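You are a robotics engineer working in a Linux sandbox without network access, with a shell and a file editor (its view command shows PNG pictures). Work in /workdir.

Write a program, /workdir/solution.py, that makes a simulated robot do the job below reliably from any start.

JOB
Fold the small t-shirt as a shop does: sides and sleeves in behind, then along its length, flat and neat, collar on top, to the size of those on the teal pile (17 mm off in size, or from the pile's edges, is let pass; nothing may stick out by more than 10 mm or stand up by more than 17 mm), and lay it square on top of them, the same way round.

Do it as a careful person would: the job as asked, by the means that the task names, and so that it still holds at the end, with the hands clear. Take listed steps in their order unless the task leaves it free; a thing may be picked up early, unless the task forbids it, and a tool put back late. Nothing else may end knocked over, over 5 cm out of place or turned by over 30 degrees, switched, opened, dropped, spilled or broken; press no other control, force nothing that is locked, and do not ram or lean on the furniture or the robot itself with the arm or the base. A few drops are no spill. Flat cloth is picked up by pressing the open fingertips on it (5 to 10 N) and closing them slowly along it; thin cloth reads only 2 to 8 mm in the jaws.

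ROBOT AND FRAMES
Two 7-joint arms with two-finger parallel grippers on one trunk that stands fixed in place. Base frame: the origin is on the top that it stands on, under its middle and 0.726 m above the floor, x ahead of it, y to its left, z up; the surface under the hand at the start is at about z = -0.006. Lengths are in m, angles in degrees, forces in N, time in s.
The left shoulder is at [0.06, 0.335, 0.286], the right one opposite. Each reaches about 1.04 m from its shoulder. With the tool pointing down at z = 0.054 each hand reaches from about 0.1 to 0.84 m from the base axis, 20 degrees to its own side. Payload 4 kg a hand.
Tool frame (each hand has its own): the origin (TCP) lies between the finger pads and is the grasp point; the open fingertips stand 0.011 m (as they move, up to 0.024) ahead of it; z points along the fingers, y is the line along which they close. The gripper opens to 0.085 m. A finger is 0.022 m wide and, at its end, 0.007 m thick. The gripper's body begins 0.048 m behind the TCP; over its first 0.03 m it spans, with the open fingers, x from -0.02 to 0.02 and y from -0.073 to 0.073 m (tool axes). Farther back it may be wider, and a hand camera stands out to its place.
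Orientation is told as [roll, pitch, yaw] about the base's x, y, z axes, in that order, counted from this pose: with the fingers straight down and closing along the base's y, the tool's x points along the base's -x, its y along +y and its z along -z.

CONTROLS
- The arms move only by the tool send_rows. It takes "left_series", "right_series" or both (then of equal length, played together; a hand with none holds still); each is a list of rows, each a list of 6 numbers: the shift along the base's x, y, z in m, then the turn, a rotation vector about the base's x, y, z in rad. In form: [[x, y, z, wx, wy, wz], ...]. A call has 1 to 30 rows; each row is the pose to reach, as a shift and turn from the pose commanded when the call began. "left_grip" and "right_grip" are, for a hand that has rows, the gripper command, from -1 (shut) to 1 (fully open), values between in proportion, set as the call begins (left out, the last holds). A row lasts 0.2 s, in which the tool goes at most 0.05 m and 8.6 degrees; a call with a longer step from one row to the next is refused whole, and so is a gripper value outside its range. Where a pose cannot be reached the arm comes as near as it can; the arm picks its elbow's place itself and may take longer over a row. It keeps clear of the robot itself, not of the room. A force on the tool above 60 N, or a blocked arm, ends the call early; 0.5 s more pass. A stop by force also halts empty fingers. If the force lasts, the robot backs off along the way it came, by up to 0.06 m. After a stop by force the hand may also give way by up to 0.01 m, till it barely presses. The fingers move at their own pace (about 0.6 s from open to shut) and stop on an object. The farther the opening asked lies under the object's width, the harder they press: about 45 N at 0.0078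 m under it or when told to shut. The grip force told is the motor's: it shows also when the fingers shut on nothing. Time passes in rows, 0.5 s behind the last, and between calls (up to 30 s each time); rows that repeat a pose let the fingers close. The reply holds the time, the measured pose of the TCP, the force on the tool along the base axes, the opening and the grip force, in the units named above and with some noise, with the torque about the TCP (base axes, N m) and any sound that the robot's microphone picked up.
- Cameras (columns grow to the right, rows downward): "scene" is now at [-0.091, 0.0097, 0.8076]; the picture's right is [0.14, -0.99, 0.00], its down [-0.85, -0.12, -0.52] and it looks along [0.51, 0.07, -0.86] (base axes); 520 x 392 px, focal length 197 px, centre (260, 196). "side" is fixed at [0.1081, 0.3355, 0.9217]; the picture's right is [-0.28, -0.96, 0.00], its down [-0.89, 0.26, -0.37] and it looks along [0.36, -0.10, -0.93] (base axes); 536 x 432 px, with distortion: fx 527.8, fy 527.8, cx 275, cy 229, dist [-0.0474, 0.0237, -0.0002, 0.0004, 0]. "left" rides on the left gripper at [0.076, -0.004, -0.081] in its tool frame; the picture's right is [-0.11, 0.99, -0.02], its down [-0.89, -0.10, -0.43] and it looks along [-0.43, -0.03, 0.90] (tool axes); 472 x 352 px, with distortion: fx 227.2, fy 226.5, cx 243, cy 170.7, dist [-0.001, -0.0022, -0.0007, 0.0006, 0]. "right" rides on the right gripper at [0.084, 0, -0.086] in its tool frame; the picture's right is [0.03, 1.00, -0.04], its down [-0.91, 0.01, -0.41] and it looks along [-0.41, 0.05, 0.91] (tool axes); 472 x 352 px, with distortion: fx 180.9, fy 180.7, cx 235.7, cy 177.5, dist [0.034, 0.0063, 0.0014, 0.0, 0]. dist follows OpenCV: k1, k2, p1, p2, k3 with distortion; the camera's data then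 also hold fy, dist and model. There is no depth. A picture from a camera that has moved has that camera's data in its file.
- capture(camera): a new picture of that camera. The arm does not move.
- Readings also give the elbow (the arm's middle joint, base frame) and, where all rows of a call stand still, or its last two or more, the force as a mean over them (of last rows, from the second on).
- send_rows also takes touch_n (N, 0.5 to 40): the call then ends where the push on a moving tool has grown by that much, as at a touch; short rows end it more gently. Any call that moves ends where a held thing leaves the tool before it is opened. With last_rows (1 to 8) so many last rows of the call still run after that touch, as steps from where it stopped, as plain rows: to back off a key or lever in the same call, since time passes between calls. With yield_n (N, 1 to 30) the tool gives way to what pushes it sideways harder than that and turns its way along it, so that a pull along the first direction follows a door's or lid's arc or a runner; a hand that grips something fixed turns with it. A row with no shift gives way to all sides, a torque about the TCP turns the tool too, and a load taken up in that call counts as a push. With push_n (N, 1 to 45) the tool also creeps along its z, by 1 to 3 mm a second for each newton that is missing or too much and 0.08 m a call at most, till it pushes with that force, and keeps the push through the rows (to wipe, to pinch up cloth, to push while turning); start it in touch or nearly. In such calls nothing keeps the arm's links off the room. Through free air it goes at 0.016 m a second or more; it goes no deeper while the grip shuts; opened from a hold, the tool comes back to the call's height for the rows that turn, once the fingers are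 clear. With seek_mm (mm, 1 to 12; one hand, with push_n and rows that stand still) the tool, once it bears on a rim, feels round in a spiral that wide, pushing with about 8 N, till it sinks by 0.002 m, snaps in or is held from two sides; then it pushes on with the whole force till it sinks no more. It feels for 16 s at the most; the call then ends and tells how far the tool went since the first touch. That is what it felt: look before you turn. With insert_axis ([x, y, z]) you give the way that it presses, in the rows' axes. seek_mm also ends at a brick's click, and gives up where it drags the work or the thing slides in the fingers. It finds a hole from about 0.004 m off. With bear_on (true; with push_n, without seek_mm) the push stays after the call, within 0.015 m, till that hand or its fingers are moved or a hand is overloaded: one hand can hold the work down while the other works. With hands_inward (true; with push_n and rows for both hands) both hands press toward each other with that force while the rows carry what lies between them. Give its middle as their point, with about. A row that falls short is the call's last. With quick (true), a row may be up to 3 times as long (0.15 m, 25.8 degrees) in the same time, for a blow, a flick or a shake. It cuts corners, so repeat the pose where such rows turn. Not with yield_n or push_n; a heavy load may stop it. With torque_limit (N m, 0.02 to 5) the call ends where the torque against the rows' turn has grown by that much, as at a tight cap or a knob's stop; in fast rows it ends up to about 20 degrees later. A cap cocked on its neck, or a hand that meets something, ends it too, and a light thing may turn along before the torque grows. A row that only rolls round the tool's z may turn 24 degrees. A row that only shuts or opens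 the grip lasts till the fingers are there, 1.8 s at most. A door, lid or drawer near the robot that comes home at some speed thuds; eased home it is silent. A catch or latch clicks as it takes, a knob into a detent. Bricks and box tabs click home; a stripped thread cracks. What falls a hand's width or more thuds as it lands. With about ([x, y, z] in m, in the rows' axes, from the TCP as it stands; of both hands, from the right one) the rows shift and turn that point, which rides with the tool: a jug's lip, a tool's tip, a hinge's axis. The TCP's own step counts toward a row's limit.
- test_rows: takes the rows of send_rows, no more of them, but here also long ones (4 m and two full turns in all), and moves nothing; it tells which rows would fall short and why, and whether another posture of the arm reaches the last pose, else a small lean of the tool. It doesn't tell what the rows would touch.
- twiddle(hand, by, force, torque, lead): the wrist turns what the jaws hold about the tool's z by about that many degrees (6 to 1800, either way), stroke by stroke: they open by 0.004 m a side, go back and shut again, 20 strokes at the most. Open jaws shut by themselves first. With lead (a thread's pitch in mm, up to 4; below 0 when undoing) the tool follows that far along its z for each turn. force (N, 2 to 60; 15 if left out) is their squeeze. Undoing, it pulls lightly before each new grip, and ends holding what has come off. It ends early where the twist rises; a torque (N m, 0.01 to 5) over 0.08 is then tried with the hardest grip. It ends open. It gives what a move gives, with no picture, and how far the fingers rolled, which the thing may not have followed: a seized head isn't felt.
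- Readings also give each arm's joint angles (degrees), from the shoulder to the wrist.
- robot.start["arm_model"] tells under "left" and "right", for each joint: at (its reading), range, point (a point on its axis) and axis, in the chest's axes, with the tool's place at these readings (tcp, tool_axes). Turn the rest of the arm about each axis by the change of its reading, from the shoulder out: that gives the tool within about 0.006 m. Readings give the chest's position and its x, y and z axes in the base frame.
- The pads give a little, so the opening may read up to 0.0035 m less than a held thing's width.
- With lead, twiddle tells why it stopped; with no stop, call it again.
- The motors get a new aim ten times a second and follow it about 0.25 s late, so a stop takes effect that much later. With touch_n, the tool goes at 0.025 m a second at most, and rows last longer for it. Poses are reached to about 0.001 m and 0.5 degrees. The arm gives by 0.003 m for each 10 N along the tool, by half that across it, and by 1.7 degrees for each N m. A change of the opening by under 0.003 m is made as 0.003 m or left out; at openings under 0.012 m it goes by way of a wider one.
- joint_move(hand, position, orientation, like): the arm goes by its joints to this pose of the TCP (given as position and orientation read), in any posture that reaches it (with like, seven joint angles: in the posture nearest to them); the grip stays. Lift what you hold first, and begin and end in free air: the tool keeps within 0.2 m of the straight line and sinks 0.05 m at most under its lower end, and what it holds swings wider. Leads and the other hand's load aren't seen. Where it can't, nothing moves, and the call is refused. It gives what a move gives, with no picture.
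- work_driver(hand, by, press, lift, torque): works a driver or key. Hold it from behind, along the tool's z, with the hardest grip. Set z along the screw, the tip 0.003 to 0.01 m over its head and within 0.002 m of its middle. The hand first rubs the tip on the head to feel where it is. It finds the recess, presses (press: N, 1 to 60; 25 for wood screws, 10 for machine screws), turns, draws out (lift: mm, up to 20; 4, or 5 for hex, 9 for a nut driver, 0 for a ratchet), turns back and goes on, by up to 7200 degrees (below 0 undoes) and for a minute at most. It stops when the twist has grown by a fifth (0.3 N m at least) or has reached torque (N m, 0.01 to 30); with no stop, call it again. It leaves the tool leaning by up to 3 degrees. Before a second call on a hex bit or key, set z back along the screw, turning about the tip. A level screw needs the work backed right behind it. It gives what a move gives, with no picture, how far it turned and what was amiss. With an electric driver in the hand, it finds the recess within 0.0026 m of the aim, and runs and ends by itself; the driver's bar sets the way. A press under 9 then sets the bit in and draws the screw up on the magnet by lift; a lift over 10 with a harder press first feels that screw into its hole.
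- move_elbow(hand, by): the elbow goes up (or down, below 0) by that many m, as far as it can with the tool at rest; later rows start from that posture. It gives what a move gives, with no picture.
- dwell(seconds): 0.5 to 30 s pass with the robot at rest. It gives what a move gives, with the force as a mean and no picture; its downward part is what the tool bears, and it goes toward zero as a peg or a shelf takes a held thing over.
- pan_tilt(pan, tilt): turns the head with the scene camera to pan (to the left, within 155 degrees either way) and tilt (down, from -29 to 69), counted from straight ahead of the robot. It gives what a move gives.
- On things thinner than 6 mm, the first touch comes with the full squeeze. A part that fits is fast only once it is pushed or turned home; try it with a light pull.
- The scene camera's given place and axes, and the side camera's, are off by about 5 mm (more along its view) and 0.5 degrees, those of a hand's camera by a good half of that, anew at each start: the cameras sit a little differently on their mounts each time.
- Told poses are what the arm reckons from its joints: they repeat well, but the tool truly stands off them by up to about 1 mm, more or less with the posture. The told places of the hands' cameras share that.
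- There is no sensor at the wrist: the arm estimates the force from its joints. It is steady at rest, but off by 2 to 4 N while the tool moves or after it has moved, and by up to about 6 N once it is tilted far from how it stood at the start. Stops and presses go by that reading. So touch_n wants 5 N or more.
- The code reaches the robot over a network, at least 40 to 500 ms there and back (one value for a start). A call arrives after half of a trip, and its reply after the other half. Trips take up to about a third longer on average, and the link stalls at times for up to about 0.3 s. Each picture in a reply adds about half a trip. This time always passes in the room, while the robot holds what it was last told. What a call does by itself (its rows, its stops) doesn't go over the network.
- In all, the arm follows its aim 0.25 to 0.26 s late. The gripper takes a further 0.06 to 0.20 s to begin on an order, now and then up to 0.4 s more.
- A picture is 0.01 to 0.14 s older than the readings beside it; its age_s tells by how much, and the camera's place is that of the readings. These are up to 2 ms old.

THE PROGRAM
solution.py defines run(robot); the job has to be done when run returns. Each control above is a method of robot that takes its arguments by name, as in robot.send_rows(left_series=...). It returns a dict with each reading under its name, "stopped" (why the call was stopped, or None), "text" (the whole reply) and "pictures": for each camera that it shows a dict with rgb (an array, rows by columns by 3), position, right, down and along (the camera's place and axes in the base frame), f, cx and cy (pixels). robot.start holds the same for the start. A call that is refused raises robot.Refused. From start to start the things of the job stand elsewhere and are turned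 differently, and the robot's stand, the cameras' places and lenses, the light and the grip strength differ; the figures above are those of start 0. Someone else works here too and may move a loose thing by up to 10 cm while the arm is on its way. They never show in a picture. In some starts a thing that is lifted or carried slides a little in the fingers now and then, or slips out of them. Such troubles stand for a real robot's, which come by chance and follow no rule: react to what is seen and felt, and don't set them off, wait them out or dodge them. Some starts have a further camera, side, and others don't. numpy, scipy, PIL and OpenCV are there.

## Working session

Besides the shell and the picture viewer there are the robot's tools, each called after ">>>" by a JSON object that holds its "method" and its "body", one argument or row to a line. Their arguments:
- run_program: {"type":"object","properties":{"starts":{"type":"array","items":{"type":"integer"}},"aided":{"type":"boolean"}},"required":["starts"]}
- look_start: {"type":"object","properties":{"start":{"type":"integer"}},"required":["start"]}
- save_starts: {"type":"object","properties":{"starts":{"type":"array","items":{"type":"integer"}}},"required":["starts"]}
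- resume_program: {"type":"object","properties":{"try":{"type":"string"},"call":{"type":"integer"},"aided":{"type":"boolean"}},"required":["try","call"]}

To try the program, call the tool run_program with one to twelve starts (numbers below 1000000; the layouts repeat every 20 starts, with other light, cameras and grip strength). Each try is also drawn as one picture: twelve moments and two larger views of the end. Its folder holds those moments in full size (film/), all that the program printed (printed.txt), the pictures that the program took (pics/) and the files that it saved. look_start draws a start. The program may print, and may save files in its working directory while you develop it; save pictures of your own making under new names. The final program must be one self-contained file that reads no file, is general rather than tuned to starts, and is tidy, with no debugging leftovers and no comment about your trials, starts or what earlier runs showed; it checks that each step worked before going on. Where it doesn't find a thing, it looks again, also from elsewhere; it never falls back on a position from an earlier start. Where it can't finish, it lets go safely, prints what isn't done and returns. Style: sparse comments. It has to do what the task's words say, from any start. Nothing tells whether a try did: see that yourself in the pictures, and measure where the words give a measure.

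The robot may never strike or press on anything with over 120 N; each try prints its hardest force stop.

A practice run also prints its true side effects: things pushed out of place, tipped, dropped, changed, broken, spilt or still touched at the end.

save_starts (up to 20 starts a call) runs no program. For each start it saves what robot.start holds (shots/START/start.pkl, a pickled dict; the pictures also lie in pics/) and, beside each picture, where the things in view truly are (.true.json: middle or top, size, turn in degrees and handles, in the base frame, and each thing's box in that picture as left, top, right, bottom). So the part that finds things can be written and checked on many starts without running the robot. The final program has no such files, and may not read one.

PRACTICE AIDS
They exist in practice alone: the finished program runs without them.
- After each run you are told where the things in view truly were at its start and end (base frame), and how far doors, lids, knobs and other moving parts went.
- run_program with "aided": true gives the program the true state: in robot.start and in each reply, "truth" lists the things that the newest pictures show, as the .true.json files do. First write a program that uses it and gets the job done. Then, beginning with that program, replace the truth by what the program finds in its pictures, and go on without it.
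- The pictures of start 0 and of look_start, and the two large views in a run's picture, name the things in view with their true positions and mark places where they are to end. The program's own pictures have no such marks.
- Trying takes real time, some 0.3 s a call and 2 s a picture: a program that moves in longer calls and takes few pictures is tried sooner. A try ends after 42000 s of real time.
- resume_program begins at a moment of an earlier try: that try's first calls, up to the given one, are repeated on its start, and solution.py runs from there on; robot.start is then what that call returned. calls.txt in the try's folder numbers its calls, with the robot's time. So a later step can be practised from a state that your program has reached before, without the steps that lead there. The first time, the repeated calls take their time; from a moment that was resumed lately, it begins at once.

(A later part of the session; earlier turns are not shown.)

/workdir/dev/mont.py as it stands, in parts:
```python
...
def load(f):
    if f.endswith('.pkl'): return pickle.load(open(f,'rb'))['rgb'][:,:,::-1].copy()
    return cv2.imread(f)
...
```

View /workdir/a.png

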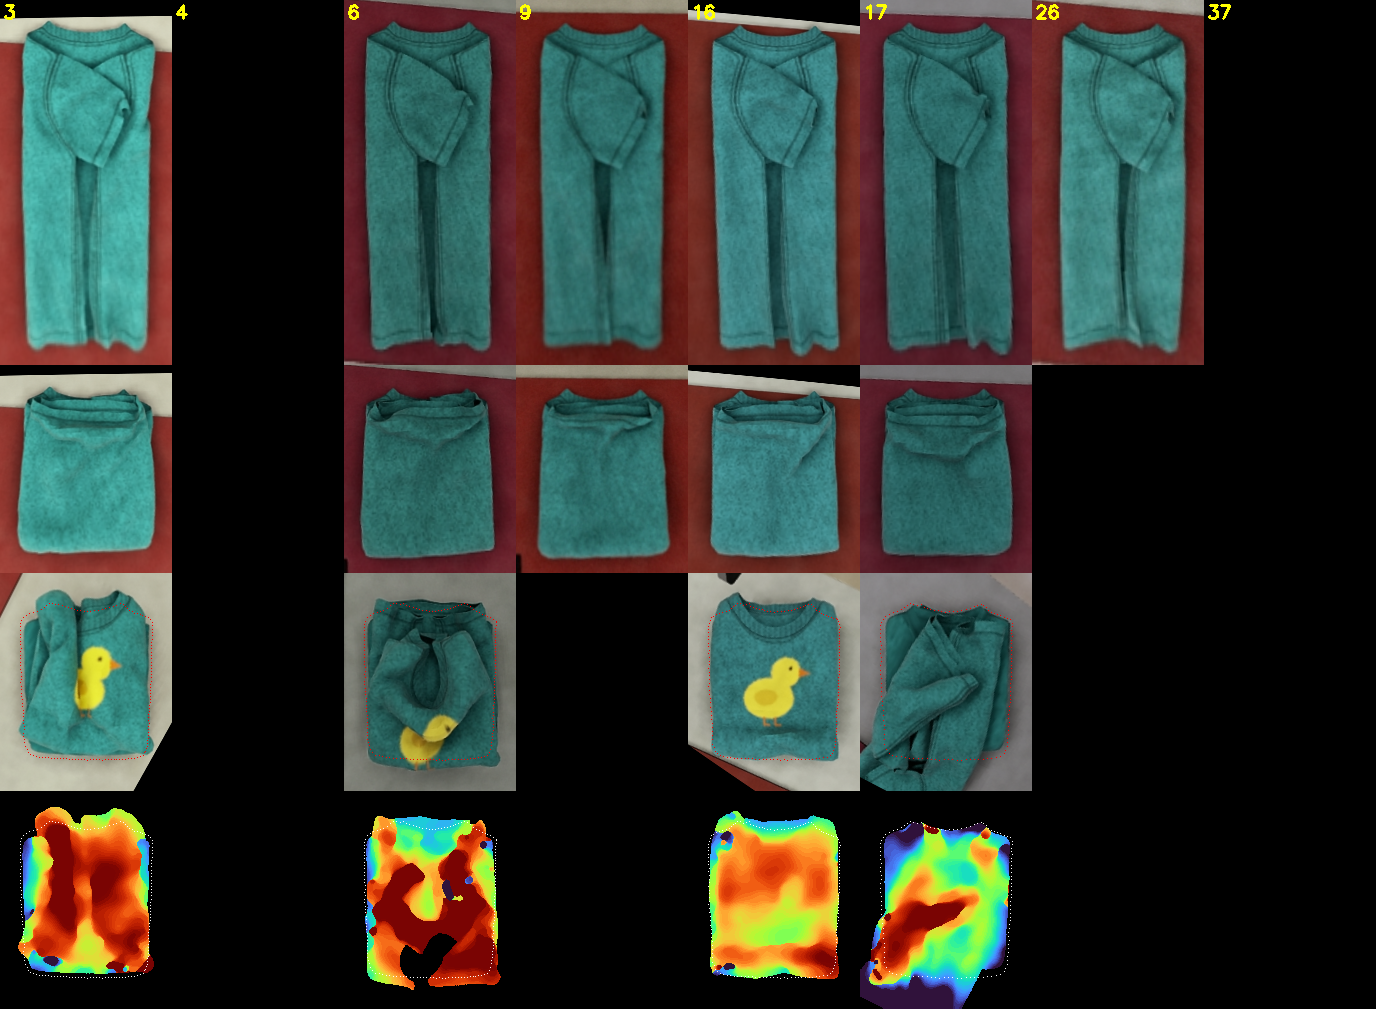

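```bash
cd /workdir && cat src/b_vision.py; cat dev/ev.py; cat dev/mont.py; ls dev
```

```text
def square(n):
    return np.ones((n, n), np.uint8)


class View:
    """A picture with its camera's place, corrected by a shift and a turn in the camera's axes."""
    FINE = 3

    def __init__(self, picture, correction=np.zeros(6)):
        self.picture = picture
        self.rgb = cv2.GaussianBlur(np.asarray(picture['rgb'], np.float32), (0, 0), 0.8)
        self.focal = np.array([picture['f'], picture.get('fy') or picture['f']], float)
        self.centre = np.array([picture['cx'], picture['cy']], float)
        self.dist = np.array(picture.get('dist', np.zeros(5)), float)
        self.correct(correction)
        dark = cv2.morphologyEx((self.rgb.max(2) < 42).astype(np.uint8), cv2.MORPH_OPEN, square(5))
        dark[[0, -1]] = dark[:, [0, -1]] = 1
        self.blocked = cv2.dilate(dark, square(11)) > 0
        self.borders = self.cloth_borders()

    def correct(self, correction):
        axes = np.array([self.picture[k] for k in ('right', 'down', 'along')], float).T
        self.place = np.array(self.picture['position'], float) + axes @ correction[:3]
        self.axes = axes @ Rot.from_rotvec(correction[3:]).as_matrix()

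    def pixels(self, points):
        d = (np.asarray(points) - self.place) @ self.axes
        x, y = (d[..., k] / np.maximum(d[..., 2], 1e-3) for k in (0, 1))
        k1, k2, p1, p2, k3 = self.dist
        r2 = np.minimum(x * x + y * y, 4.0)
        gain = 1 + k1 * r2 + k2 * r2 ** 2 + k3 * r2 ** 3
        bent = [x * gain + 2 * p1 * x * y + p2 * (r2 + 2 * x * x), y * gain + p1 * (r2 + 2 * y * y) + 2 * p2 * x * y]
        return np.stack(bent, -1) * self.focal + self.centre

    def points(self, pixels, z):
        """Where the rays through these pixels meet the level z."""
        bent = (np.reshape(pixels, (-1, 1, 2)) - self.centre) / self.focal
        rays = np.c_[cv2.undistortPoints(bent, np.eye(3), self.dist)[:, 0], np.ones(len(bent))] @ self.axes.T
        return self.place + rays * ((z - self.place[2]) / np.minimum(rays[:, 2:], -0.05))

    def sample(self, image, pixels):
        column, row = np.clip(np.round(pixels), 0, np.array(image.shape[1::-1]) - 1).astype(int).T
        return image[row, column]

    def sees(self, points):
        return ~self.sample(self.blocked, self.pixels(points))

    def cloth_borders(self):
        """The borders of all teal patches, each set halfway between the colours on its two sides."""
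        n = self.FINE
        r, g, b = cv2.split(cv2.resize(self.rgb, None, fx=n, fy=n))
        teal = ((np.minimum(g, 1.2 * b) - r) / (g + r + 20) > 0.15).astype(np.uint8)
        teal = cv2.morphologyEx(teal, cv2.MORPH_OPEN, square(3 * n))
        tint = (g + b) / 2 - r
        halfway = (cv2.dilate(tint, square(7 * n)) + cv2.erode(tint, square(7 * n))) / 2
        mask = cv2.erode(teal, square(5 * n)) | (cv2.dilate(teal, square(5 * n)) & (tint > halfway))
        mask = cv2.morphologyEx(mask, cv2.MORPH_OPEN, square(n))
        found = cv2.findContours(mask, cv2.RETR_EXTERNAL, cv2.CHAIN_APPROX_NONE)[0]
        return [(c[:, 0] + 0.5) / n - 0.5 for c in found if cv2.contourArea(c) > 100 * n * n]

    def patches(self, z):
        return [Patch(self, border, z) for border in self.borders]

    def patch_at(self, point, within=0.12):
        """The sizeable patch that covers this point or comes nearest to it, if any."""
        found = [p for p in self.patches(point[2]) if p.area > 0.008 and p.depth(point) > -within]
        return max(found, key=lambda p: p.depth(point), default=None)


class Patch:
    """A teal patch of a view, laid on a level. Its edge leaves out what the fingers or the frame cut."""

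    def __init__(self, view, border, z):
        self.view, self.border, self.z = view, border, z
        self.free = ~view.sample(view.blocked, border)
        self.outline = view.points(border, z)
        self.edge = self.outline[self.free]
        self.polygon = self.outline[:, :2].astype(np.float32)
        m = cv2.moments(self.polygon)
        self.area = m['m00']
        self.middle = np.array([m['m10'] / max(self.area, 1e-9), m['m01'] / max(self.area, 1e-9), z])

    def depth(self, point):
        return cv2.pointPolygonTest(self.polygon, (float(point[0]), float(point[1])), True)

    def print_place(self):
        """The middle of the yellow print, if it shows."""
        r, g, b = cv2.split(self.view.rgb)
        inside = cv2.fillPoly(np.zeros(r.shape, np.uint8), [np.round(self.border).astype(np.int32)], 1)
        rows, columns = np.nonzero((inside > 0) & (np.minimum(r, g) > 1.5 * b + 20))
        if len(rows) < 0.01 * inside.sum():
            return None
        return self.view.points(np.c_[columns, rows], self.z).mean(0)


def calibrate(patches, z):
    """The correction of the hand camera that makes several views of one flat outline agree."""
    def misfit(x):
        correction = x * [0.003, 0.003, 0.005, 0.005, 0.005, 0.005]
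        for p in patches:
            p.view.correct(correction)
        outlines = [p.view.points(p.border, z) for p in patches]
        gaps = []
        for p, a in zip(patches, outlines):
            tree = cKDTree(a)
            normals = np.cross(np.roll(a, 9, 0) - np.roll(a, -9, 0), UP)
            normals /= np.linalg.norm(normals, axis=1, keepdims=True) + 1e-9
            for q, b in zip(patches, outlines):
                if q is not p:
                    if (p, q) not in pairs:
                        distance, near = tree.query(b)
                        keep = np.flatnonzero(q.free & p.free[near] & (distance < limit))[::8]
                        pairs[p, q] = near[keep], keep
                    near, keep = pairs[p, q]
                    gaps.append(((b[keep] - a[near]) * normals[near]).sum(1))
        return np.r_[np.concatenate(gaps) / 0.005, x]

    x = np.zeros(6)
    for limit in (0.025, 0.012, 0.005, 0.003):
        pairs = {}
        x = least_squares(misfit, x).x
    misfit(x)
    return x * [0.003, 0.003, 0.005, 0.005, 0.005, 0.005]


def mirror_axis(edge, middle):
    """The level direction about which an outline is most nearly symmetric."""
    tree = cKDTree(edge)

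    def misfit(angle):
        frame = Frame(middle, turn(UP, angle)[:, 0])
        v = frame.of(edge[::10])[1]
        return np.minimum(tree.query(edge[::10] - 2 * v[:, None] * frame.v)[0], 0.04).mean()

    return turn(UP, min(range(0, 180, 2), key=misfit))[:, 0]


def straight(x, y):
    """Slope and offset of the line that most of the points follow."""
    if len(x) < 10 or np.ptp(x) < 0.02:
        raise Unseen('an edge is hidden')
    line = np.array([0.0, np.median(y)])
    for scale in (0.02, 0.008, 0.003, 0.002):
        line = np.polyfit(x, y, 1, w=1 / (1 + ((y - np.polyval(line, x)) / scale) ** 2))
    return line


def squared_up(frame, edge, near, far):
    """The frame moved to the middle of the straight end, along the sides as they run from near to far."""
    for _ in range(3):
        u, v = frame.of(edge)
        band = (u > near) & (u < far)
        left, right = (straight(u[band & (s * v > 0)], v[band & (s * v > 0)]) for s in (1, -1))
        slope, offset = (left + right) / 2
        width = np.polyval(left - right, (near + far) / 2)
        end = (u < (near + far) / 2) & (abs(v - offset) < 0.38 * width)
        start = np.polyval(straight(v[end], u[end]), offset)
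        frame = Frame(frame.at(start, offset + slope * start), frame.u + slope * frame.v)
    return frame, width


def flat_frame(patch):
    """The frame of a spread shirt, from the middle of its hem."""
    frame = Frame(patch.middle, mirror_axis(patch.edge, patch.middle))
    u, v = frame.of(patch.edge)
    if u[abs(v).argmax()] < 0:
        frame, u = Frame(patch.middle, -frame.u), -u
    return squared_up(Frame(frame.at(u.min(), 0), frame.u), patch.edge, 0.07 * np.ptp(u), 0.48 * np.ptp(u))[0]


def folded_frame(patch):
    """Frame (from the middle of the fold), width and length of a folded shirt."""
    def raggedness(direction):
        u, v = Frame(patch.middle, direction).of(patch.edge)
        end = (u > 0) & (abs(v) < 0.4 * np.ptp(v))
        return np.abs(u[end] - np.polyval(straight(v[end], u[end]), v[end])).mean()

    angle = cv2.minAreaRect(patch.polygon)[2]
    ends = [turn(UP, angle + 90 * k)[:, 0] for k in range(4)]
    emblem = patch.print_place()
    below = np.zeros(3) if emblem is None else patch.middle - emblem
    frame = Frame(patch.middle, max(ends, key=lambda d: raggedness(d) + 0.1 * below @ d))
    u = frame.of(patch.edge)[0]
    frame, width = squared_up(Frame(frame.at(u.min(), 0), frame.u), patch.edge, 0.12 * np.ptp(u), 0.8 * np.ptp(u))
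    return frame, width, frame.of(patch.edge)[0].max()


def top_height(first, second, middle):
    """The level at which two views of a patterned top agree."""
    grid = np.arange(-0.06, 0.06, 0.002)
    pixels = first.pixels(np.array([middle + [x, y, 0] for x in grid for y in grid]))
    pixels = pixels[~first.sample(first.blocked, pixels)]
    colours = first.sample(first.rgb, pixels).sum(1)

    def likeness(z):
        there = second.pixels(first.points(pixels, z))
        seen = ~second.sample(second.blocked, there)
        return np.corrcoef(colours[seen], second.sample(second.rgb, there[seen]).sum(1))[0, 1] if seen.sum() > 300 else -1

    score, z = max((likeness(z), z) for z in np.arange(-0.005, 0.12, 0.001))
    if score < 0.5:
        raise Unseen('the top of the pile is hidden')
    return z


def follow(view, frame, u, v, z):
    """Fits known outline points to a new view: the moved frame, and how far off they then lie."""
    edges = [p.edge for p in view.patches(frame.origin[2] + z)]
    if not edges:
        raise Unseen('no cloth is in view')
    tree = cKDTree(np.vstack(edges))
    step = max(1, len(u) // 150)

    def moved(x):
        return Frame(frame.at(x[0], x[1]), turn(UP, 250 * x[2]) @ frame.u)

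    def gaps(x):
        points = moved(x).at(u[::step, None], v[::step, None], z)
        return np.where(view.sees(points), np.minimum(tree.query(points)[0], 0.03), np.nan)

    def misfit(x):
        return np.nan_to_num(gaps(x), nan=0.012).mean()

    shifts = np.arange(-0.12, 0.121, 0.02)
    x = min(([a, b, c] for a in shifts for b in shifts for c in shifts[2:-2:2]), key=misfit)
    seen = np.isfinite(gaps(x))
    if seen.mean() < 0.3:
        raise Unseen('too little of the outline shows')
    fit = least_squares(lambda y: np.nan_to_num(gaps(y)[seen], nan=0.002), x, loss='soft_l1', f_scale=0.002)
    return moved(fit.x), np.median(fit.fun)

import pickle,glob,sys,re
exec(open('/workdir/src/a_geom.py').read()+open('/workdir/src/b_vision.py').read())
from scipy.ndimage import median_filter
np.set_printoptions(precision=0,suppress=True,linewidth=220)
RES=.0014
def grid(f,ur,z,vr=.12,res=RES):
    u,v=np.meshgrid(np.arange(ur[1],ur[0],-res),np.arange(vr,-vr,-res),indexing='ij'); return f.at(u[...,None],v[...,None],z),u,v
def warp(view,P,im=None):
    uv=view.pixels(P).astype(np.float32); return cv2.remap(view.picture['rgb'] if im is None else im,uv[...,0],uv[...,1],cv2.INTER_LINEAR)
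def sweep(views,f,ur):
    gs=[]
    for v in views:
        g=np.log(v.picture['rgb'].astype(np.float32).sum(2)+30); g=cv2.GaussianBlur(g,(0,0),.7)-cv2.GaussianBlur(g,(0,0),3); gs.append(np.tanh(g/.04))
    zs=np.arange(-.01,.065,.001); C=[]
    for z in zs:
        P=grid(f,ur,z)[0]; w=[warp(v,P,g) for v,g in zip(views,gs)]; C.append(cv2.GaussianBlur(np.var(w,0)/1,(0,0),3.5)/(cv2.GaussianBlur(np.mean(np.square(w),0),(0,0),3.5)+1e-3))
    return median_filter(zs[np.argmin(C,0)],7),np.min(C,0)
mm=lambda x:np.round(np.array(x)*1e3).astype(int).tolist()
cols=[]
for d in sorted(sum([glob.glob(f'/workdir/runs/{r}_start*') for r in sys.argv[1].split(',')],[]),key=lambda x:int(x.split('start')[1])):
    J=pickle.load(open(d+'/job.pk','rb')); log=open(d+'/log.txt').read(); S=[pickle.load(open(f,'rb')) for f in sorted(glob.glob(d+'/c[0-9]*.pkl'))]
    print('==',d.split('start')[1],log.split('\n')[0][4:],'T',re.findall(r't=(\d+)',log)[-1],'pinches',sum('pinch/unmoved' in s[3] for s in S))
    for l in log.split('\n'):
        if l.startswith('NOTE'): print('   ',l.replace('approached as far as the arm can','')[:230])
    if 'shirt' not in J: continue
    F=lambda t:Frame(t[1],t[2]); sh=F(J['shirt']); V=lambda s:View(s[0],J['correction']); col=[]
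    def last(tag): 
        c=[s for s in S if tag in s[3]]; return c[-1] if c else None
    tz=[]
    for tag,ur,z in (('fold_length/survey',(-.03,.48),.008),('find_bundle',(.19,.48),.014)):
        s=last(tag); P=grid(sh,ur,z)[0]; col.append(warp(V(s),P) if s else np.zeros(P.shape,np.uint8))
        if s and s[2]: tz+=[t['top_z']-J['mat'] for t in s[2] if t['name']=='small t-shirt']
    ur=(-.045,.26); pile=F(J['pile']); P,u,v=grid(pile,ur,.014)
    if 'Traceback' not in log:
        vs=[V(s) for s in S[-3:]]; im=warp(vs[0],P); H,c=sweep(vs,pile,ur)
        pp=V(last('find_pile')).patch_at(pile.at(.1,0,-.005)); a,b=pile.of(pp.edge[::10])
        hm=cv2.applyColorMap(np.clip(H/.05*255,0,255).astype(np.uint8),cv2.COLORMAP_TURBO)[...,::-1].copy()
        fp=vs[0].patch_at(pile.at(.1,0,.012)); fa,fb=pile.of(fp.outline)
        m=cv2.fillPoly(np.zeros(H.shape,np.uint8),[np.c_[(.12-fb)/RES,(ur[1]-fa)/RES].astype(np.int32)],1); hm[m==0]=0; inner=(cv2.erode(m,square(11))>0)&(c<.4)
        for x in(im,hm): x[np.clip(((ur[1]-a)/RES).round().astype(int),0,len(im)-1),np.clip(((.12-b)/RES).round().astype(int),0,im.shape[1]-1)]=(255,0,0) if x is im else 255
        col+=[im,hm]; duck=fp.print_place()
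        print('   pile',mm([J['width'],J['length'],pile.origin[2]-J['mat']]),'bundle',mm(J['bundle'][1:]),'tops',mm(tz),'over f/c/l/r',mm([a.min()-fa.min(),fa.max()-a.max(),fb.max()-b.max(),b.min()-fb.min()]),'duck',None if duck is None else mm(pile.of(duck)),'H50/98',mm(np.percentile(H[inner],[50,98])))
        for t in (S[-1][2] or []):
            if t['name']=='small t-shirt':
                C=np.array(pile.of(np.array(t['corners']))).T; C=C[np.argsort((C[:,0]>.1)*2+(C[:,1]<0))]
                print('   true c',mm(pile.of(np.array(t['centre']))),'corners',mm(C),'neck',mm(pile.of(np.array(t['neck']))),'hem',mm(np.array(pile.of(np.array(t['own_corners'][:2]))).T),'top/mean',mm([t['top_z']-pile.origin[2],t['centre'][2]-pile.origin[2]]),'pile c',[mm(pile.of(np.array(q['centre']))) for q in S[-1][2] if q['name']=='folded t-shirt'][:1])
    else: col+=[np.zeros(P.shape,np.uint8)]*2; print('   ',log.strip().split('\n')[-1])
    col=np.vstack(col); cv2.putText(col,d.split('start')[1],(3,18),0,.6,(255,255,0),2); cols.append(col)
cv2.imwrite('/workdir/a.png',np.hstack(cols)[:,:,::-1])
import sys, glob, pickle, numpy as np, cv2, os
def load(f):
    if f.endswith('.pkl'): return pickle.load(open(f,'rb'))['rgb'][:,:,::-1].copy()
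    return cv2.imread(f)
out=sys.argv[1]; cols=int(sys.argv[2]); fs=sys.argv[3:]
ims=[]
for f in fs:
    im=load(f)
    if 'left' in os.path.basename(f) or 'right' in os.path.basename(f): im=np.ascontiguousarray(im[::-1,::-1])
    im=cv2.resize(im,(472,352),interpolation=cv2.INTER_AREA); cv2.putText(im,os.path.basename(f)[:-4],(3,14),0,0.5,(0,255,255),1); ims.append(im)
while len(ims)%cols: ims.append(np.zeros_like(ims[0]))
cv2.imwrite(out,np.vstack([np.hstack(ims[i:i+cols]) for i in range(0,len(ims),cols)]))
e1.py
e2.py
e3.py
e4.py
ev.py
fake.py
lib0.py
lib1.py
lib2.py
lib3.py
libv.py
mont.py
stages.py
tm.py
tp.py
tv.py
```

```bash
cd /workdir && for s in 4 37 26; do echo == $s; grep -v '^ \|^Trace' runs/011_start$s/log.txt | tail -12 | cut -c1-230; done; echo == 9;  grep -v '^ \|^Trace' runs/011_start9/log.txt | tail -34 | cut -c1-230
```

```text
== 4
[21] t=52.5 fold_side/pinch/trace r p=[0.5525, -0.2285, 0.023] o=[-11.9, 0.0, -172.5] F=[0.5, -1.7, 0.4] w=0.0343 g=0.0 q=[-8, 49, -20, 94, 6, 39, -2] 
[22] t=54.1 fold_side/pinch l p=[0.2263, -0.1819, 0.0235] o=[11.1, 2.7, 8.0] F=[1.5, -2.2, 1.6] w=0.0228 g=0.2 q=[47, 71, -60, 70, 53, 80, 68] 
[22] t=54.1 fold_side/pinch r p=[0.5519, -0.2236, 0.0228] o=[-11.8, 0.0, -172.4] F=[0.5, -3.2, 2.5] w=0.0245 g=0.2 q=[-8, 49, -20, 94, 6, 39, -3] 
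[23] t=55.7 fold_side/pinch l p=[0.2256, -0.1773, 0.0226] o=[10.8, 2.6, 7.9] F=[0.5, -4.1, 2.7] w=0.0112 g=1.1 q=[46, 71, -60, 72, 54, 79, 67] 
[23] t=55.7 fold_side/pinch r p=[0.5512, -0.2183, 0.0217] o=[-11.8, -0.1, -172.4] F=[-1.0, -0.1, 1.8] w=0.0119 g=0.1 q=[-7, 49, -20, 94, 6, 39, -3] 
[24] t=57.3 fold_side/pinch l p=[0.2248, -0.1723, 0.0214] o=[11.0, 2.5, 7.9] F=[-1.2, -2.5, 4.0] w=0.0014 g=4.5 q=[46, 71, -60, 73, 54, 78, 66] 
[24] t=57.3 fold_side/pinch r p=[0.5511, -0.2145, 0.0209] o=[-11.8, 0.2, -172.4] F=[0.8, -2.4, 4.0] w=0.0031 g=6.8 q=[-6, 49, -20, 94, 6, 38, -4] 
NOTE 25 fold_side/trace ['stopped in row 5 (left hand): the held thing left the tool; the commanded pose is now the measured one']
[25] t=59.3 fold_side/trace l p=[0.2171, -0.1225, 0.0773] o=[1.8, 0.4, 7.2] F=[-0.7, -1.5, -1.3] w=0.0 g=0.1 q=[36, 59, -65, 94, 56, 67, 57] stopped in row 5 (left hand): 
[25] t=59.3 fold_side/trace r p=[0.5384, -0.1249, 0.126] o=[-1.9, -0.2, -172.6] F=[0.9, -1.1, -0.6] w=0.0027 g=6.7 q=[13, 39, -14, 86, 9, 55, -22] stopped in row 5 (left hand): 
<run_path>.Slipped: the cloth slipped out of the fingers

== 37
[21] t=43.7 fold_side/pinch/trace l p=[0.1895, -0.1625, 0.0284] o=[6.0, 6.4, -3.5] F=[-0.2, -0.2, 2.2] w=0.0328 g=0.1 q=[48, 62, -50, 82, 43, 64, 79] 
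[21] t=43.7 fold_side/pinch/trace r p=[0.4975, -0.2741, 0.0293] o=[-12.1, 0.0, 175.3] F=[1.1, 1.0, 2.0] w=0.0344 g=0.1 q=[-15, 43, -20, 109, 3, 29, -7] 
[22] t=45.2 fold_side/pinch l p=[0.1901, -0.1584, 0.0283] o=[6.0, 6.4, -3.5] F=[0.6, -0.4, 1.3] w=0.0227 g=0.0 q=[47, 62, -50, 83, 43, 64, 79] 
[22] t=45.2 fold_side/pinch r p=[0.4982, -0.2691, 0.0289] o=[-12.0, 0.1, 175.4] F=[1.5, 1.0, 1.8] w=0.0237 g=0.0 q=[-14, 43, -20, 109, 3, 29, -8] 
[23] t=46.5 fold_side/pinch l p=[0.1904, -0.1539, 0.0279] o=[5.9, 6.4, -3.5] F=[-1.0, -2.0, 1.7] w=0.0112 g=0.6 q=[47, 62, -50, 84, 43, 63, 78] 
[23] t=46.5 fold_side/pinch r p=[0.4985, -0.2643, 0.0285] o=[-12.0, 0.1, 175.4] F=[0.8, -1.0, 2.5] w=0.0136 g=0.2 q=[-13, 43, -20, 108, 3, 29, -8] 
[24] t=47.7 fold_side/pinch l p=[0.1908, -0.1491, 0.028] o=[5.8, 6.3, -3.6] F=[1.4, -2.7, 1.1] w=0.0024 g=5.6 q=[46, 61, -50, 85, 43, 63, 78] 
[24] t=47.7 fold_side/pinch r p=[0.4991, -0.2587, 0.0272] o=[-11.9, 0.1, 175.4] F=[0.6, -0.5, 2.7] w=0.0051 g=3.1 q=[-12, 43, -19, 108, 3, 29, -9] 
[25] t=51.1 fold_side/trace l p=[0.2001, 0.0042, 0.0366] o=[-14.7, 0.0, -4.9] F=[1.5, -0.2, 1.1] w=0.0019 g=4.8 q=[40, 35, -26, 135, 89, 6, 37] 
[25] t=51.1 fold_side/trace r p=[0.5202, 0.0111, 0.0421] o=[14.8, 0.0, 175.4] F=[0.2, 2.3, -0.9] w=0.0048 g=2.2 q=[40, 59, -5, 62, 15, 70, -54] 
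<run_path>.Slipped: the cloth slipped out of the fingers

== 26
[43] t=105.8 fold_length/pinch/trace l p=[0.204, -0.0523, 0.0252] o=[10.1, -3.0, -107.8] F=[-0.1, -0.6, -0.3] w=0.0364 g=0.0 q=[77, 37, 4, 122, 18, 13, -164] 
[43] t=105.8 fold_length/pinch/trace r p=[0.2112, -0.1669, 0.0262] o=[5.9, 5.9, 111.9] F=[-1.1, 0.8, 2.8] w=0.036 g=0.2 q=[48, 32, -3, 140, 14, 16, -132] 
[44] t=107.4 fold_length/pinch l p=[0.2096, -0.054, 0.0245] o=[10.1, -3.1, -107.5] F=[-1.5, -0.3, -0.3] w=0.0252 g=0.1 q=[78, 37, 6, 122, 14, 13, -160] 
[44] t=107.4 fold_length/pinch r p=[0.2159, -0.165, 0.0259] o=[5.8, 5.9, 112.0] F=[-0.9, 0.6, 1.2] w=0.026 g=0.0 q=[47, 32, -3, 139, 14, 17, -132] 
[45] t=109.0 fold_length/pinch l p=[0.2144, -0.0555, 0.0239] o=[10.1, -3.1, -107.5] F=[-1.2, -0.5, 2.1] w=0.0132 g=0.5 q=[77, 37, 5, 122, 14, 14, -159] 
[45] t=109.0 fold_length/pinch r p=[0.2211, -0.1632, 0.0258] o=[5.9, 5.8, 112.2] F=[-2.0, 0.2, 2.8] w=0.0136 g=0.0 q=[47, 32, -3, 139, 14, 18, -131] 
[46] t=110.6 fold_length/pinch l p=[0.2185, -0.0572, 0.0244] o=[10.2, -3.2, -107.6] F=[-4.2, 0.3, 2.7] w=0.0048 g=4.2 q=[77, 37, 6, 121, 11, 14, -156] 
[46] t=110.6 fold_length/pinch r p=[0.2248, -0.1619, 0.0254] o=[6.0, 5.5, 111.7] F=[-2.6, -1.7, 5.8] w=0.0048 g=5.4 q=[45, 32, -4, 138, 13, 18, -130] 
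[47] t=115.6 fold_length/trace l p=[0.6156, -0.0442, 0.0387] o=[-15.2, -7.0, -76.2] F=[-1.8, -0.5, -1.2] w=0.0044 g=2.9 q=[26, 72, -3, 34, -13, 82, -128] 
[47] t=115.6 fold_length/trace r p=[0.6224, -0.1543, 0.0376] o=[19.9, -2.8, 82.5] F=[0.5, 0.3, -1.0] w=0.0044 g=3.6 q=[11, 68, -5, 44, -5, 86, -109] 
<run_path>.Slipped: the cloth slipped out of the fingers

== 9
[44] t=109.8 fold_length/pinch/trace r p=[0.2238, -0.1145, 0.0266] o=[-2.4, 1.5, 117.9] F=[2.7, -3.2, 3.2] w=0.0355 g=0.4 q=[58, 31, 3, 141, 7, 7, -124] 
[45] t=111.2 fold_length/pinch l p=[0.2108, 0.0001, 0.0271] o=[10.2, -3.3, -101.9] F=[0.2, 2.0, -1.3] w=0.0253 g=0.1 q=[80, 34, 12, 131, 3, 7, -152] 
[45] t=111.2 fold_length/pinch r p=[0.2275, -0.1122, 0.027] o=[-2.1, 1.1, 118.0] F=[0.3, -2.2, 5.2] w=0.0259 g=0.0 q=[56, 31, 2, 140, 7, 8, -123] 
[46] t=112.6 fold_length/pinch l p=[0.2156, -0.0013, 0.0264] o=[10.2, -3.4, -101.9] F=[-0.7, 1.4, 1.3] w=0.0136 g=0.5 q=[79, 34, 12, 131, 3, 7, -151] 
[46] t=112.6 fold_length/pinch r p=[0.2328, -0.1093, 0.0278] o=[-2.3, 1.2, 117.5] F=[0.5, -1.7, 4.9] w=0.0128 g=0.0 q=[56, 31, 2, 139, 7, 9, -123] 
[47] t=114.0 fold_length/pinch l p=[0.2209, -0.0028, 0.0272] o=[10.3, -3.5, -102.0] F=[0.3, -0.7, 1.0] w=0.0048 g=4.4 q=[78, 34, 11, 130, 3, 8, -151] 
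[47] t=114.0 fold_length/pinch r p=[0.2373, -0.107, 0.0275] o=[-2.5, 1.1, 117.5] F=[-1.2, -3.2, 7.8] w=0.004 g=8.3 q=[55, 31, 2, 138, 7, 9, -123] 
[48] t=118.6 fold_length/trace l p=[0.6159, 0.0523, 0.0422] o=[-19.9, -2.7, -72.1] F=[1.7, 0.6, -0.9] w=0.0032 g=29.9 q=[21, 70, 5, 39, -18, 87, -122] 
[48] t=118.6 fold_length/trace r p=[0.6292, -0.056, 0.0413] o=[16.7, -4.3, 87.9] F=[2.6, -2.7, -0.7] w=0.0035 g=7.4 q=[20, 72, -2, 33, -9, 89, -111] 
[49] t=119.9 fold_length/let_go/grip l p=[0.6156, 0.0523, 0.0419] o=[-19.9, -2.6, -72.1] F=[1.9, 1.0, -1.0] w=0.024 g=0.1 q=[21, 70, 5, 39, -18, 87, -122] 
[49] t=119.9 fold_length/let_go/grip r p=[0.6297, -0.0557, 0.041] o=[16.3, -4.6, 87.5] F=[1.0, -2.8, 0.5] w=0.0237 g=0.1 q=[20, 71, -2, 35, -9, 88, -111] 
[50] t=121.6 fold_length/let_go/trace l p=[0.6438, 0.0582, 0.1221] o=[-16.3, -5.7, -71.4] F=[1.6, 1.4, -2.7] w=0.024 g=0.1 q=[19, 65, 5, 34, -18, 92, -124] 
[50] t=121.6 fold_length/let_go/trace r p=[0.6561, -0.0527, 0.122] o=[10.0, -7.7, 87.1] F=[1.8, -1.9, 1.2] w=0.0237 g=0.1 q=[19, 64, -2, 35, -9, 88, -112] 
[51] t=124.1 stack/travel/trace l p=[0.5059, 0.1839, 0.2381] o=[0.0, -0.2, -81.7] F=[1.2, 0.0, -0.2] w=0.024 g=0.1 q=[23, 25, 8, 88, -4, 68, -113] 
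[51] t=124.1 stack/travel/trace r p=[0.5407, -0.0628, 0.2372] o=[0.0, -0.1, 97.8] F=[1.7, -1.5, 0.1] w=0.0237 g=0.1 q=[28, 36, -2, 69, 1, 75, -112] 
[52] t=127.5 stack/find_pile/look_down/look/travel/trace r p=[0.4263, -0.4265, 0.2128] o=[0.1, 13.7, 90.3] F=[2.1, -3.4, -3.2] w=0.0851 g=0.0 q=[6, 15, 12, 110, 13, 55, -91] 
[53] SNAP right stack/find_pile/look_down/look [0.528, -0.014, 0.013] 0.041
[54] t=131.2 stack/find_bundle/look/travel/trace l p=[0.4199, 0.3267, 0.2648] o=[0.2, 0.2, -130.0] F=[1.8, 2.0, -1.4] w=0.0851 g=0.1 q=[3, 10, 3, 104, -1, 66, -50] 
[54] t=131.2 stack/find_bundle/look/travel/trace r p=[0.5523, -0.01, 0.2081] o=[0.1, -0.2, -171.9] F=[2.0, -3.5, 0.0] w=0.0851 g=0.1 q=[23, 44, -21, 62, 15, 77, -34] 
[55] SNAP right stack/find_bundle/look [0.528, -0.014, 0.013] 0.041
[56] t=134.7 stack/pinch/travel/trace r p=[0.4321, -0.029, 0.0825] o=[-12.5, 0.1, 98.1] F=[3.4, -3.0, 0.1] w=0.0643 g=0.0 q=[51, 34, 10, 110, 3, 27, -127] 
[57] SNAP right stack/pinch/unmoved [0.528, -0.014, 0.013] 0.041
[58] t=138.8 stack/find_bundle/look/travel/trace l p=[0.4187, 0.3276, 0.2639] o=[-0.3, -0.1, -130.0] F=[2.0, 0.2, -0.2] w=0.0851 g=0.0 q=[3, 10, 3, 104, 0, 66, -50] 
[58] t=138.8 stack/find_bundle/look/travel/trace r p=[0.5521, -0.0113, 0.209] o=[0.2, 0.0, -172.0] F=[2.2, -2.5, 0.2] w=0.0851 g=0.0 q=[24, 44, -20, 62, 14, 76, -34] 
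[59] SNAP right stack/find_bundle/look [0.528, -0.014, 0.013] 0.041
[60] t=142.2 stack/pinch/travel/trace r p=[0.4316, -0.0293, 0.0818] o=[-12.0, 0.0, 98.3] F=[1.5, -2.9, -0.5] w=0.0643 g=0.0 q=[49, 34, 9, 109, 4, 27, -128] 
[61] SNAP right stack/pinch/unmoved [0.528, -0.014, 0.013] 0.041
[62] t=145.7 stack/find_bundle/look/travel/trace l p=[0.4198, 0.3263, 0.2639] o=[0.2, 0.3, -130.0] F=[1.9, 0.3, -1.1] w=0.0851 g=0.1 q=[3, 10, 3, 104, 0, 66, -50] 
[62] t=145.7 stack/find_bundle/look/travel/trace r p=[0.5531, -0.0106, 0.2082] o=[0.1, 0.1, -171.6] F=[0.7, -0.9, -2.1] w=0.0851 g=0.0 q=[23, 44, -22, 62, 16, 77, -34] 
[63] SNAP right stack/find_bundle/look [0.528, -0.014, 0.013] 0.041
[64] t=149.1 stack/pinch/travel/trace r p=[0.4316, -0.0287, 0.0822] o=[-12.1, -0.3, 98.5] F=[-0.4, -2.3, -0.2] w=0.0643 g=0.1 q=[49, 34, 8, 110, 5, 27, -128] 
[65] SNAP right stack/pinch/unmoved [0.528, -0.014, 0.013] 0.041
<run_path>.GiveUp: the folded shirt could not be picked up
```

```bash
cd /workdir && cat > dev/pk.py <<'E'
import sys,glob,pickle,numpy as np,cv2
# pk.py TAG cols run_start...
tag=sys.argv[1]; cols=int(sys.argv[2]); ims=[]
for d in sys.argv[3:]:
    for f in sorted(glob.glob(f'/workdir/runs/{d}/c[0-9]*.pkl')):
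        s=pickle.load(open(f,'rb'))
        if tag in s[3]:
            im=s[0]['rgb'][:,:,::-1]
            if s[0]['down'][2]>0.3: im=im[::-1,::-1]
            im=cv2.resize(np.ascontiguousarray(im),(472,352),interpolation=cv2.INTER_AREA); cv2.putText(im,d[4:]+' '+f[-7:-4],(3,14),0,0.5,(0,255,255),1); ims.append(im)
    while len(ims)%cols: ims.append(np.zeros_like(ims[0]))
cv2.imwrite('/workdir/b.png',np.vstack([np.hstack(ims[i:i+cols]) for i in range(0,len(ims),cols)]))
E
python3 dev/pk.py peek 3 011_start3 011_start16; ls runs/011_start3 runs/011_start3/film
```

```text
runs/011_start3:
c002.pkl
c004.pkl
c010.pkl
c012.pkl
c014.pkl
c016.pkl
c019.pkl
c028.pkl
c030.pkl
c038.pkl
c040.pkl
c049.pkl
c051.pkl
c061.pkl
c063.pkl
c065.pkl
c071.pkl
c075.pkl
c077.pkl
c079.pkl
c082.pkl
c085.pkl
c087.pkl
c089.pkl
calls.txt
film
film.png
job.pk
log.txt
pics
printed.txt
solution.py
start.pk

runs/011_start3/film:
00_0s.png
01_14s.png
02_33s.png
03_49s.png
04_63s.png
05_85s.png
06_97s.png
07_116s.png
08_132s.png
09_150s.png
10_169s.png
11_182s.png
```

View /workdir/b.png

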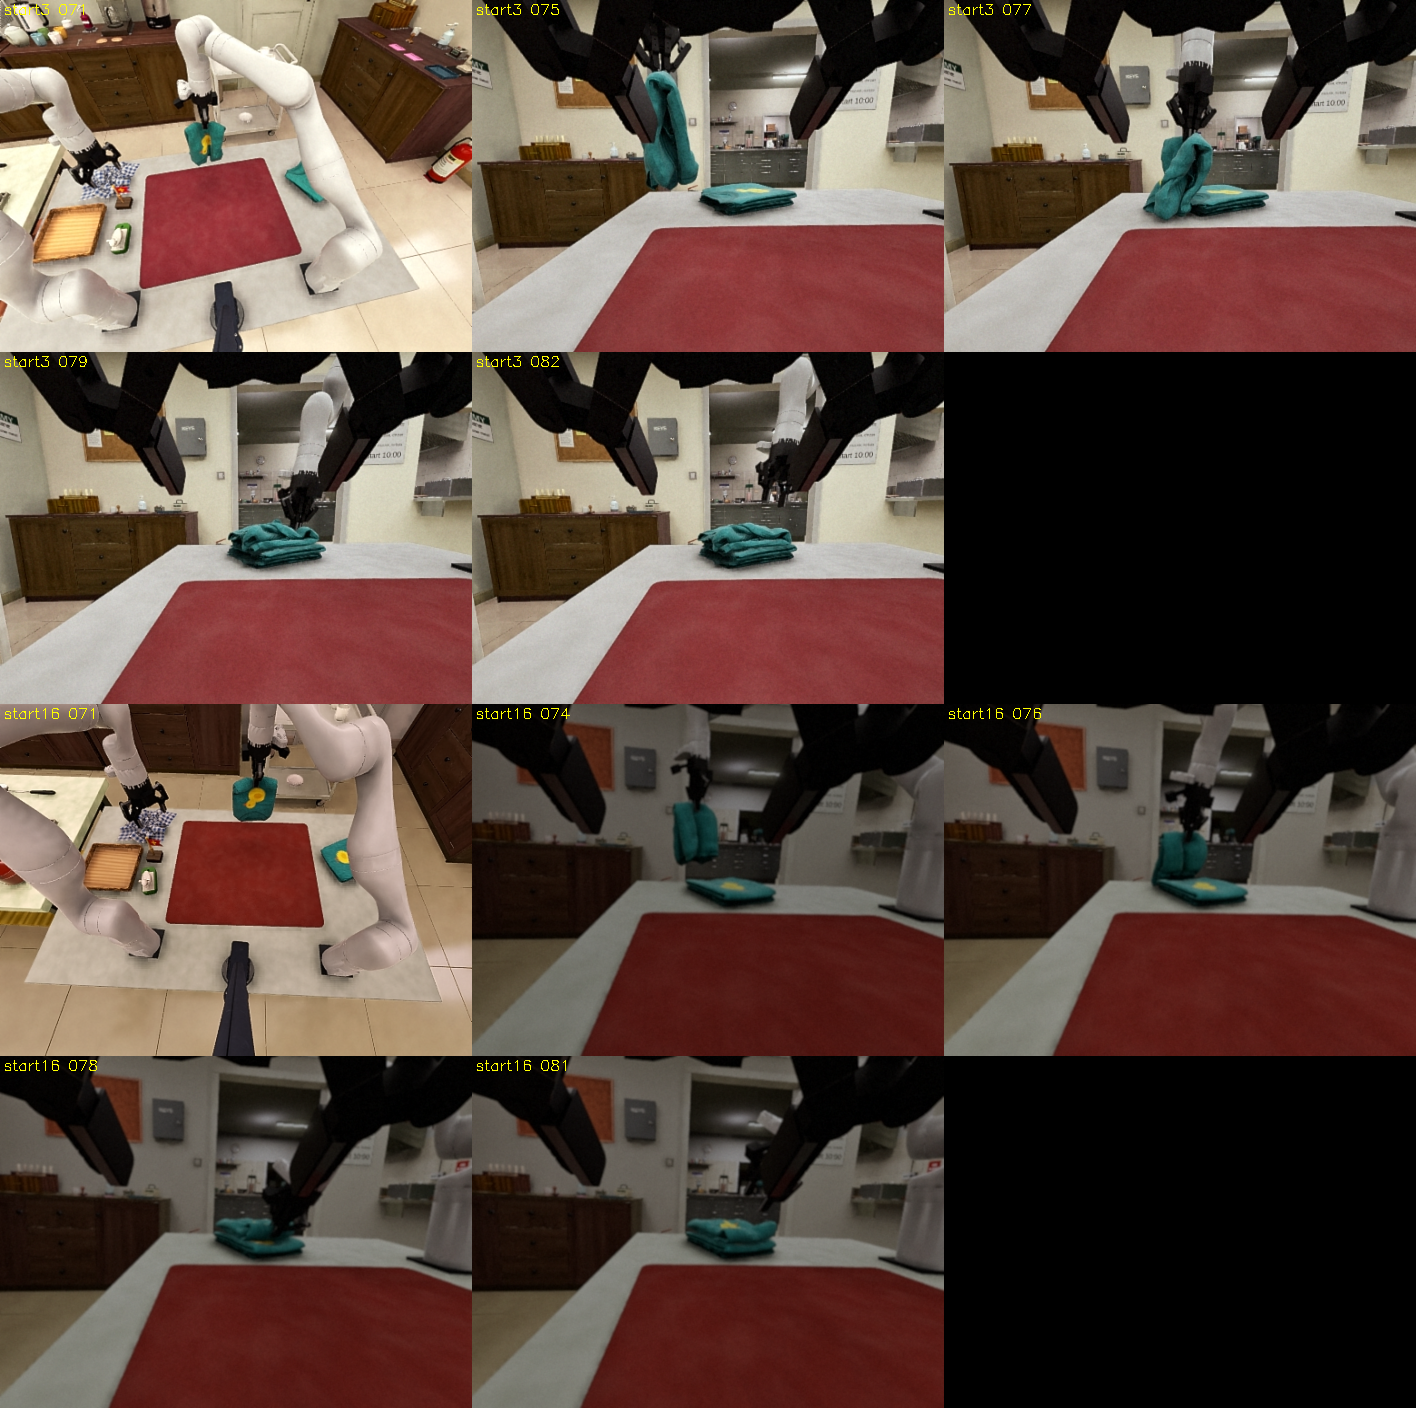

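```bash
cd /workdir && cat > dev/ws.py <<'E'
import sys,glob,re
for r in sys.argv[1].split(','):
  for d in sorted(glob.glob(f'/workdir/runs/{r}_start*'),key=lambda x:int(x.split('start')[1])):
    L=[re.match(r'\[(\d+)\] t=\S+ (\S+) (\w) .* F=\[(.*?)\] w=(\S+) g=(\S+)',l) for l in open(d+'/log.txt')]; L=[m.groups() for m in L if m]
    out=[]
    for n,tag,h,F,w,g in L:
        if float(w)<0.0105 or (float(g)>2.5 and float(w)<.02): out.append(f"{n}{h}:{float(w)*1e3:.1f}/{float(g):.0f}")
    print(d.split('/')[-1],' '.join(out))
E
python3 dev/ws.py 010,011; python3 dev/pk.py stack/pinch/unmoved 3 011_start9
python3 - <<'E'
import json,glob,numpy as np
for s in range(20):
    T=[]
    for f in glob.glob(f'/workdir/shots/{s}/**/*.true.json',recursive=True):
        j=json.load(open(f)); T+=j if isinstance(j,list) else j.get('things',[])
    a=[t for t in T if t['name']=='small t-shirt'][:1]; b=[t for t in T if t['name']=='folded t-shirt'][:1]
    print(s,[t['centre'] for t in a+b],[{k:v for k,v in t.items() if 'yaw' in k or 'turn' in k} for t in b])
E
```

```text
010_start1 22l:1.2/33 22r:3.1/33 23l:1.2/33 23r:3.1/33 33l:4.3/9 33r:2.7/11 34l:3.9/8 34r:2.7/11 44l:4.3/4 44r:5.5/5 45l:3.9/3 45r:3.1/33 58r:8.2/14 59r:7.0/13 60r:4.7/33 61r:4.7/33 62r:4.7/32
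010_start15 22l:0.0/29 22r:0.0/29 32l:2.0/36 32r:4.1/10 33l:2.0/36 33r:4.1/10 43l:4.3/7 43r:2.4/36 44l:4.3/6 44r:2.4/36 54l:5.2/6 54r:4.8/5 55l:4.3/4 55r:3.2/36 68r:4.3/36 69r:4.1/36 70r:3.6/36 71r:3.6/35
011_start3 23l:2.4/10 23r:2.4/32 24l:2.4/9 24r:2.4/32 34l:2.8/7 34r:0.8/31 44l:3.6/3 44r:3.2/4 45l:2.4/32 45r:2.0/32 55l:4.0/12 55r:5.2/6 56l:3.6/11 56r:3.2/32 69r:7.2/13 70r:6.4/11 72r:4.0/32 73r:4.0/32 76r:4.0/32 78r:4.0/32
011_start4 24l:1.4/4 24r:3.1/7 25l:0.0/0 25r:2.7/7
011_start6 24l:1.7/34 24r:2.3/35 25l:1.3/35 25r:2.3/35 35l:2.3/35 35r:2.1/35 36l:2.3/35 36r:2.1/34 46l:3.6/10 46r:3.2/12 47l:3.6/9 47r:2.7/11 60r:8.0/7 61r:7.1/5 63r:4.0/35 64r:4.0/35 67r:4.0/34 69r:4.0/34
011_start9 23l:9.6/0 24l:1.9/6 24r:4.0/10 25l:1.9/6 25r:4.0/10 35l:3.2/29 35r:2.9/7 36l:3.2/30 36r:2.9/7 47l:4.8/4 47r:4.0/8 48l:3.2/30 48r:3.5/7
011_start16 23l:2.3/6 23r:4.8/3 33l:2.3/31 33r:4.4/7 34l:2.3/31 34r:4.0/7 44l:3.2/31 44r:3.6/4 45l:3.2/31 45r:2.0/31 55l:4.4/5 55r:4.8/7 56l:4.0/5 56r:4.0/4 69r:10.0/30 70r:9.2/28 72r:7.5/23 75r:7.5/23 77r:7.2/23
011_start17 25l:1.6/28 25r:3.2/28 26l:1.6/29 26r:3.2/29 37l:4.4/9 37r:2.0/28 38l:4.0/9 38r:2.4/29 48l:3.6/29 48r:5.2/6 49l:3.6/28 49r:4.4/4 62r:3.6/29 63r:3.6/29 65r:3.2/29 68r:3.2/28 70r:3.2/29
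011_start26 23l:2.8/6 23r:4.0/5 24l:2.4/4 24r:4.0/5 35l:3.6/28 35r:3.2/4 36l:3.6/28 36r:2.8/3 46l:4.8/4 46r:4.8/5 47l:4.4/3 47r:4.4/4
011_start37 24l:2.4/6 24r:5.1/3 25l:1.9/5 25r:4.8/2
0 [[0.431, 0.106, 0.0], [0.398, -0.35, 0.024]] [{}]
1 [[0.395, 0.033, 0.002]] []
2 [[0.423, 0.158, 0.003], [0.458, -0.336, 0.027]] [{}]
3 [[0.478, -0.011, -0.002], [0.478, -0.464, 0.021]] [{}]
4 [[0.419, 0.006, -0.002], [0.399, -0.413, 0.022]] [{}]
5 [[0.424, 0.062, 0.004]] []
6 [[0.434, -0.099, -0.001], [0.315, -0.518, 0.022]] [{}]
7 [[0.444, 0.017, -0.002], [0.406, -0.476, 0.021]] [{}]
8 [[0.432, 0.025, 0.003], [0.487, -0.421, 0.027]] [{}]
9 [[0.44, -0.026, 0.002], [0.428, -0.484, 0.026]] [{}]
10 [[0.472, -0.092, 0.003], [0.476, -0.547, 0.026]] [{}]
11 [[0.466, 0.079, 0.0], [0.429, -0.338, 0.024]] [{}]
12 [[0.477, 0.001, 0.002], [0.477, -0.436, 0.025]] [{}]
13 [[0.452, 0.011, 0.006], [0.315, -0.413, 0.029]] [{}]
14 [[0.408, 0.099, 0.001], [0.515, -0.292, 0.024]] [{}]
15 [[0.428, 0.056, 0.005], [0.507, -0.399, 0.028]] [{}]
16 [[0.47, -0.027, -0.002], [0.498, -0.445, 0.021]] [{}]
17 [[0.411, -0.018, 0.004], [0.386, -0.479, 0.027]] [{}]
18 [[0.421, -0.018, 0.005], [0.284, -0.466, 0.029]] [{}]
19 [[0.457, -0.002, 0.006], [0.306, -0.418, 0.029]] [{}]
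```

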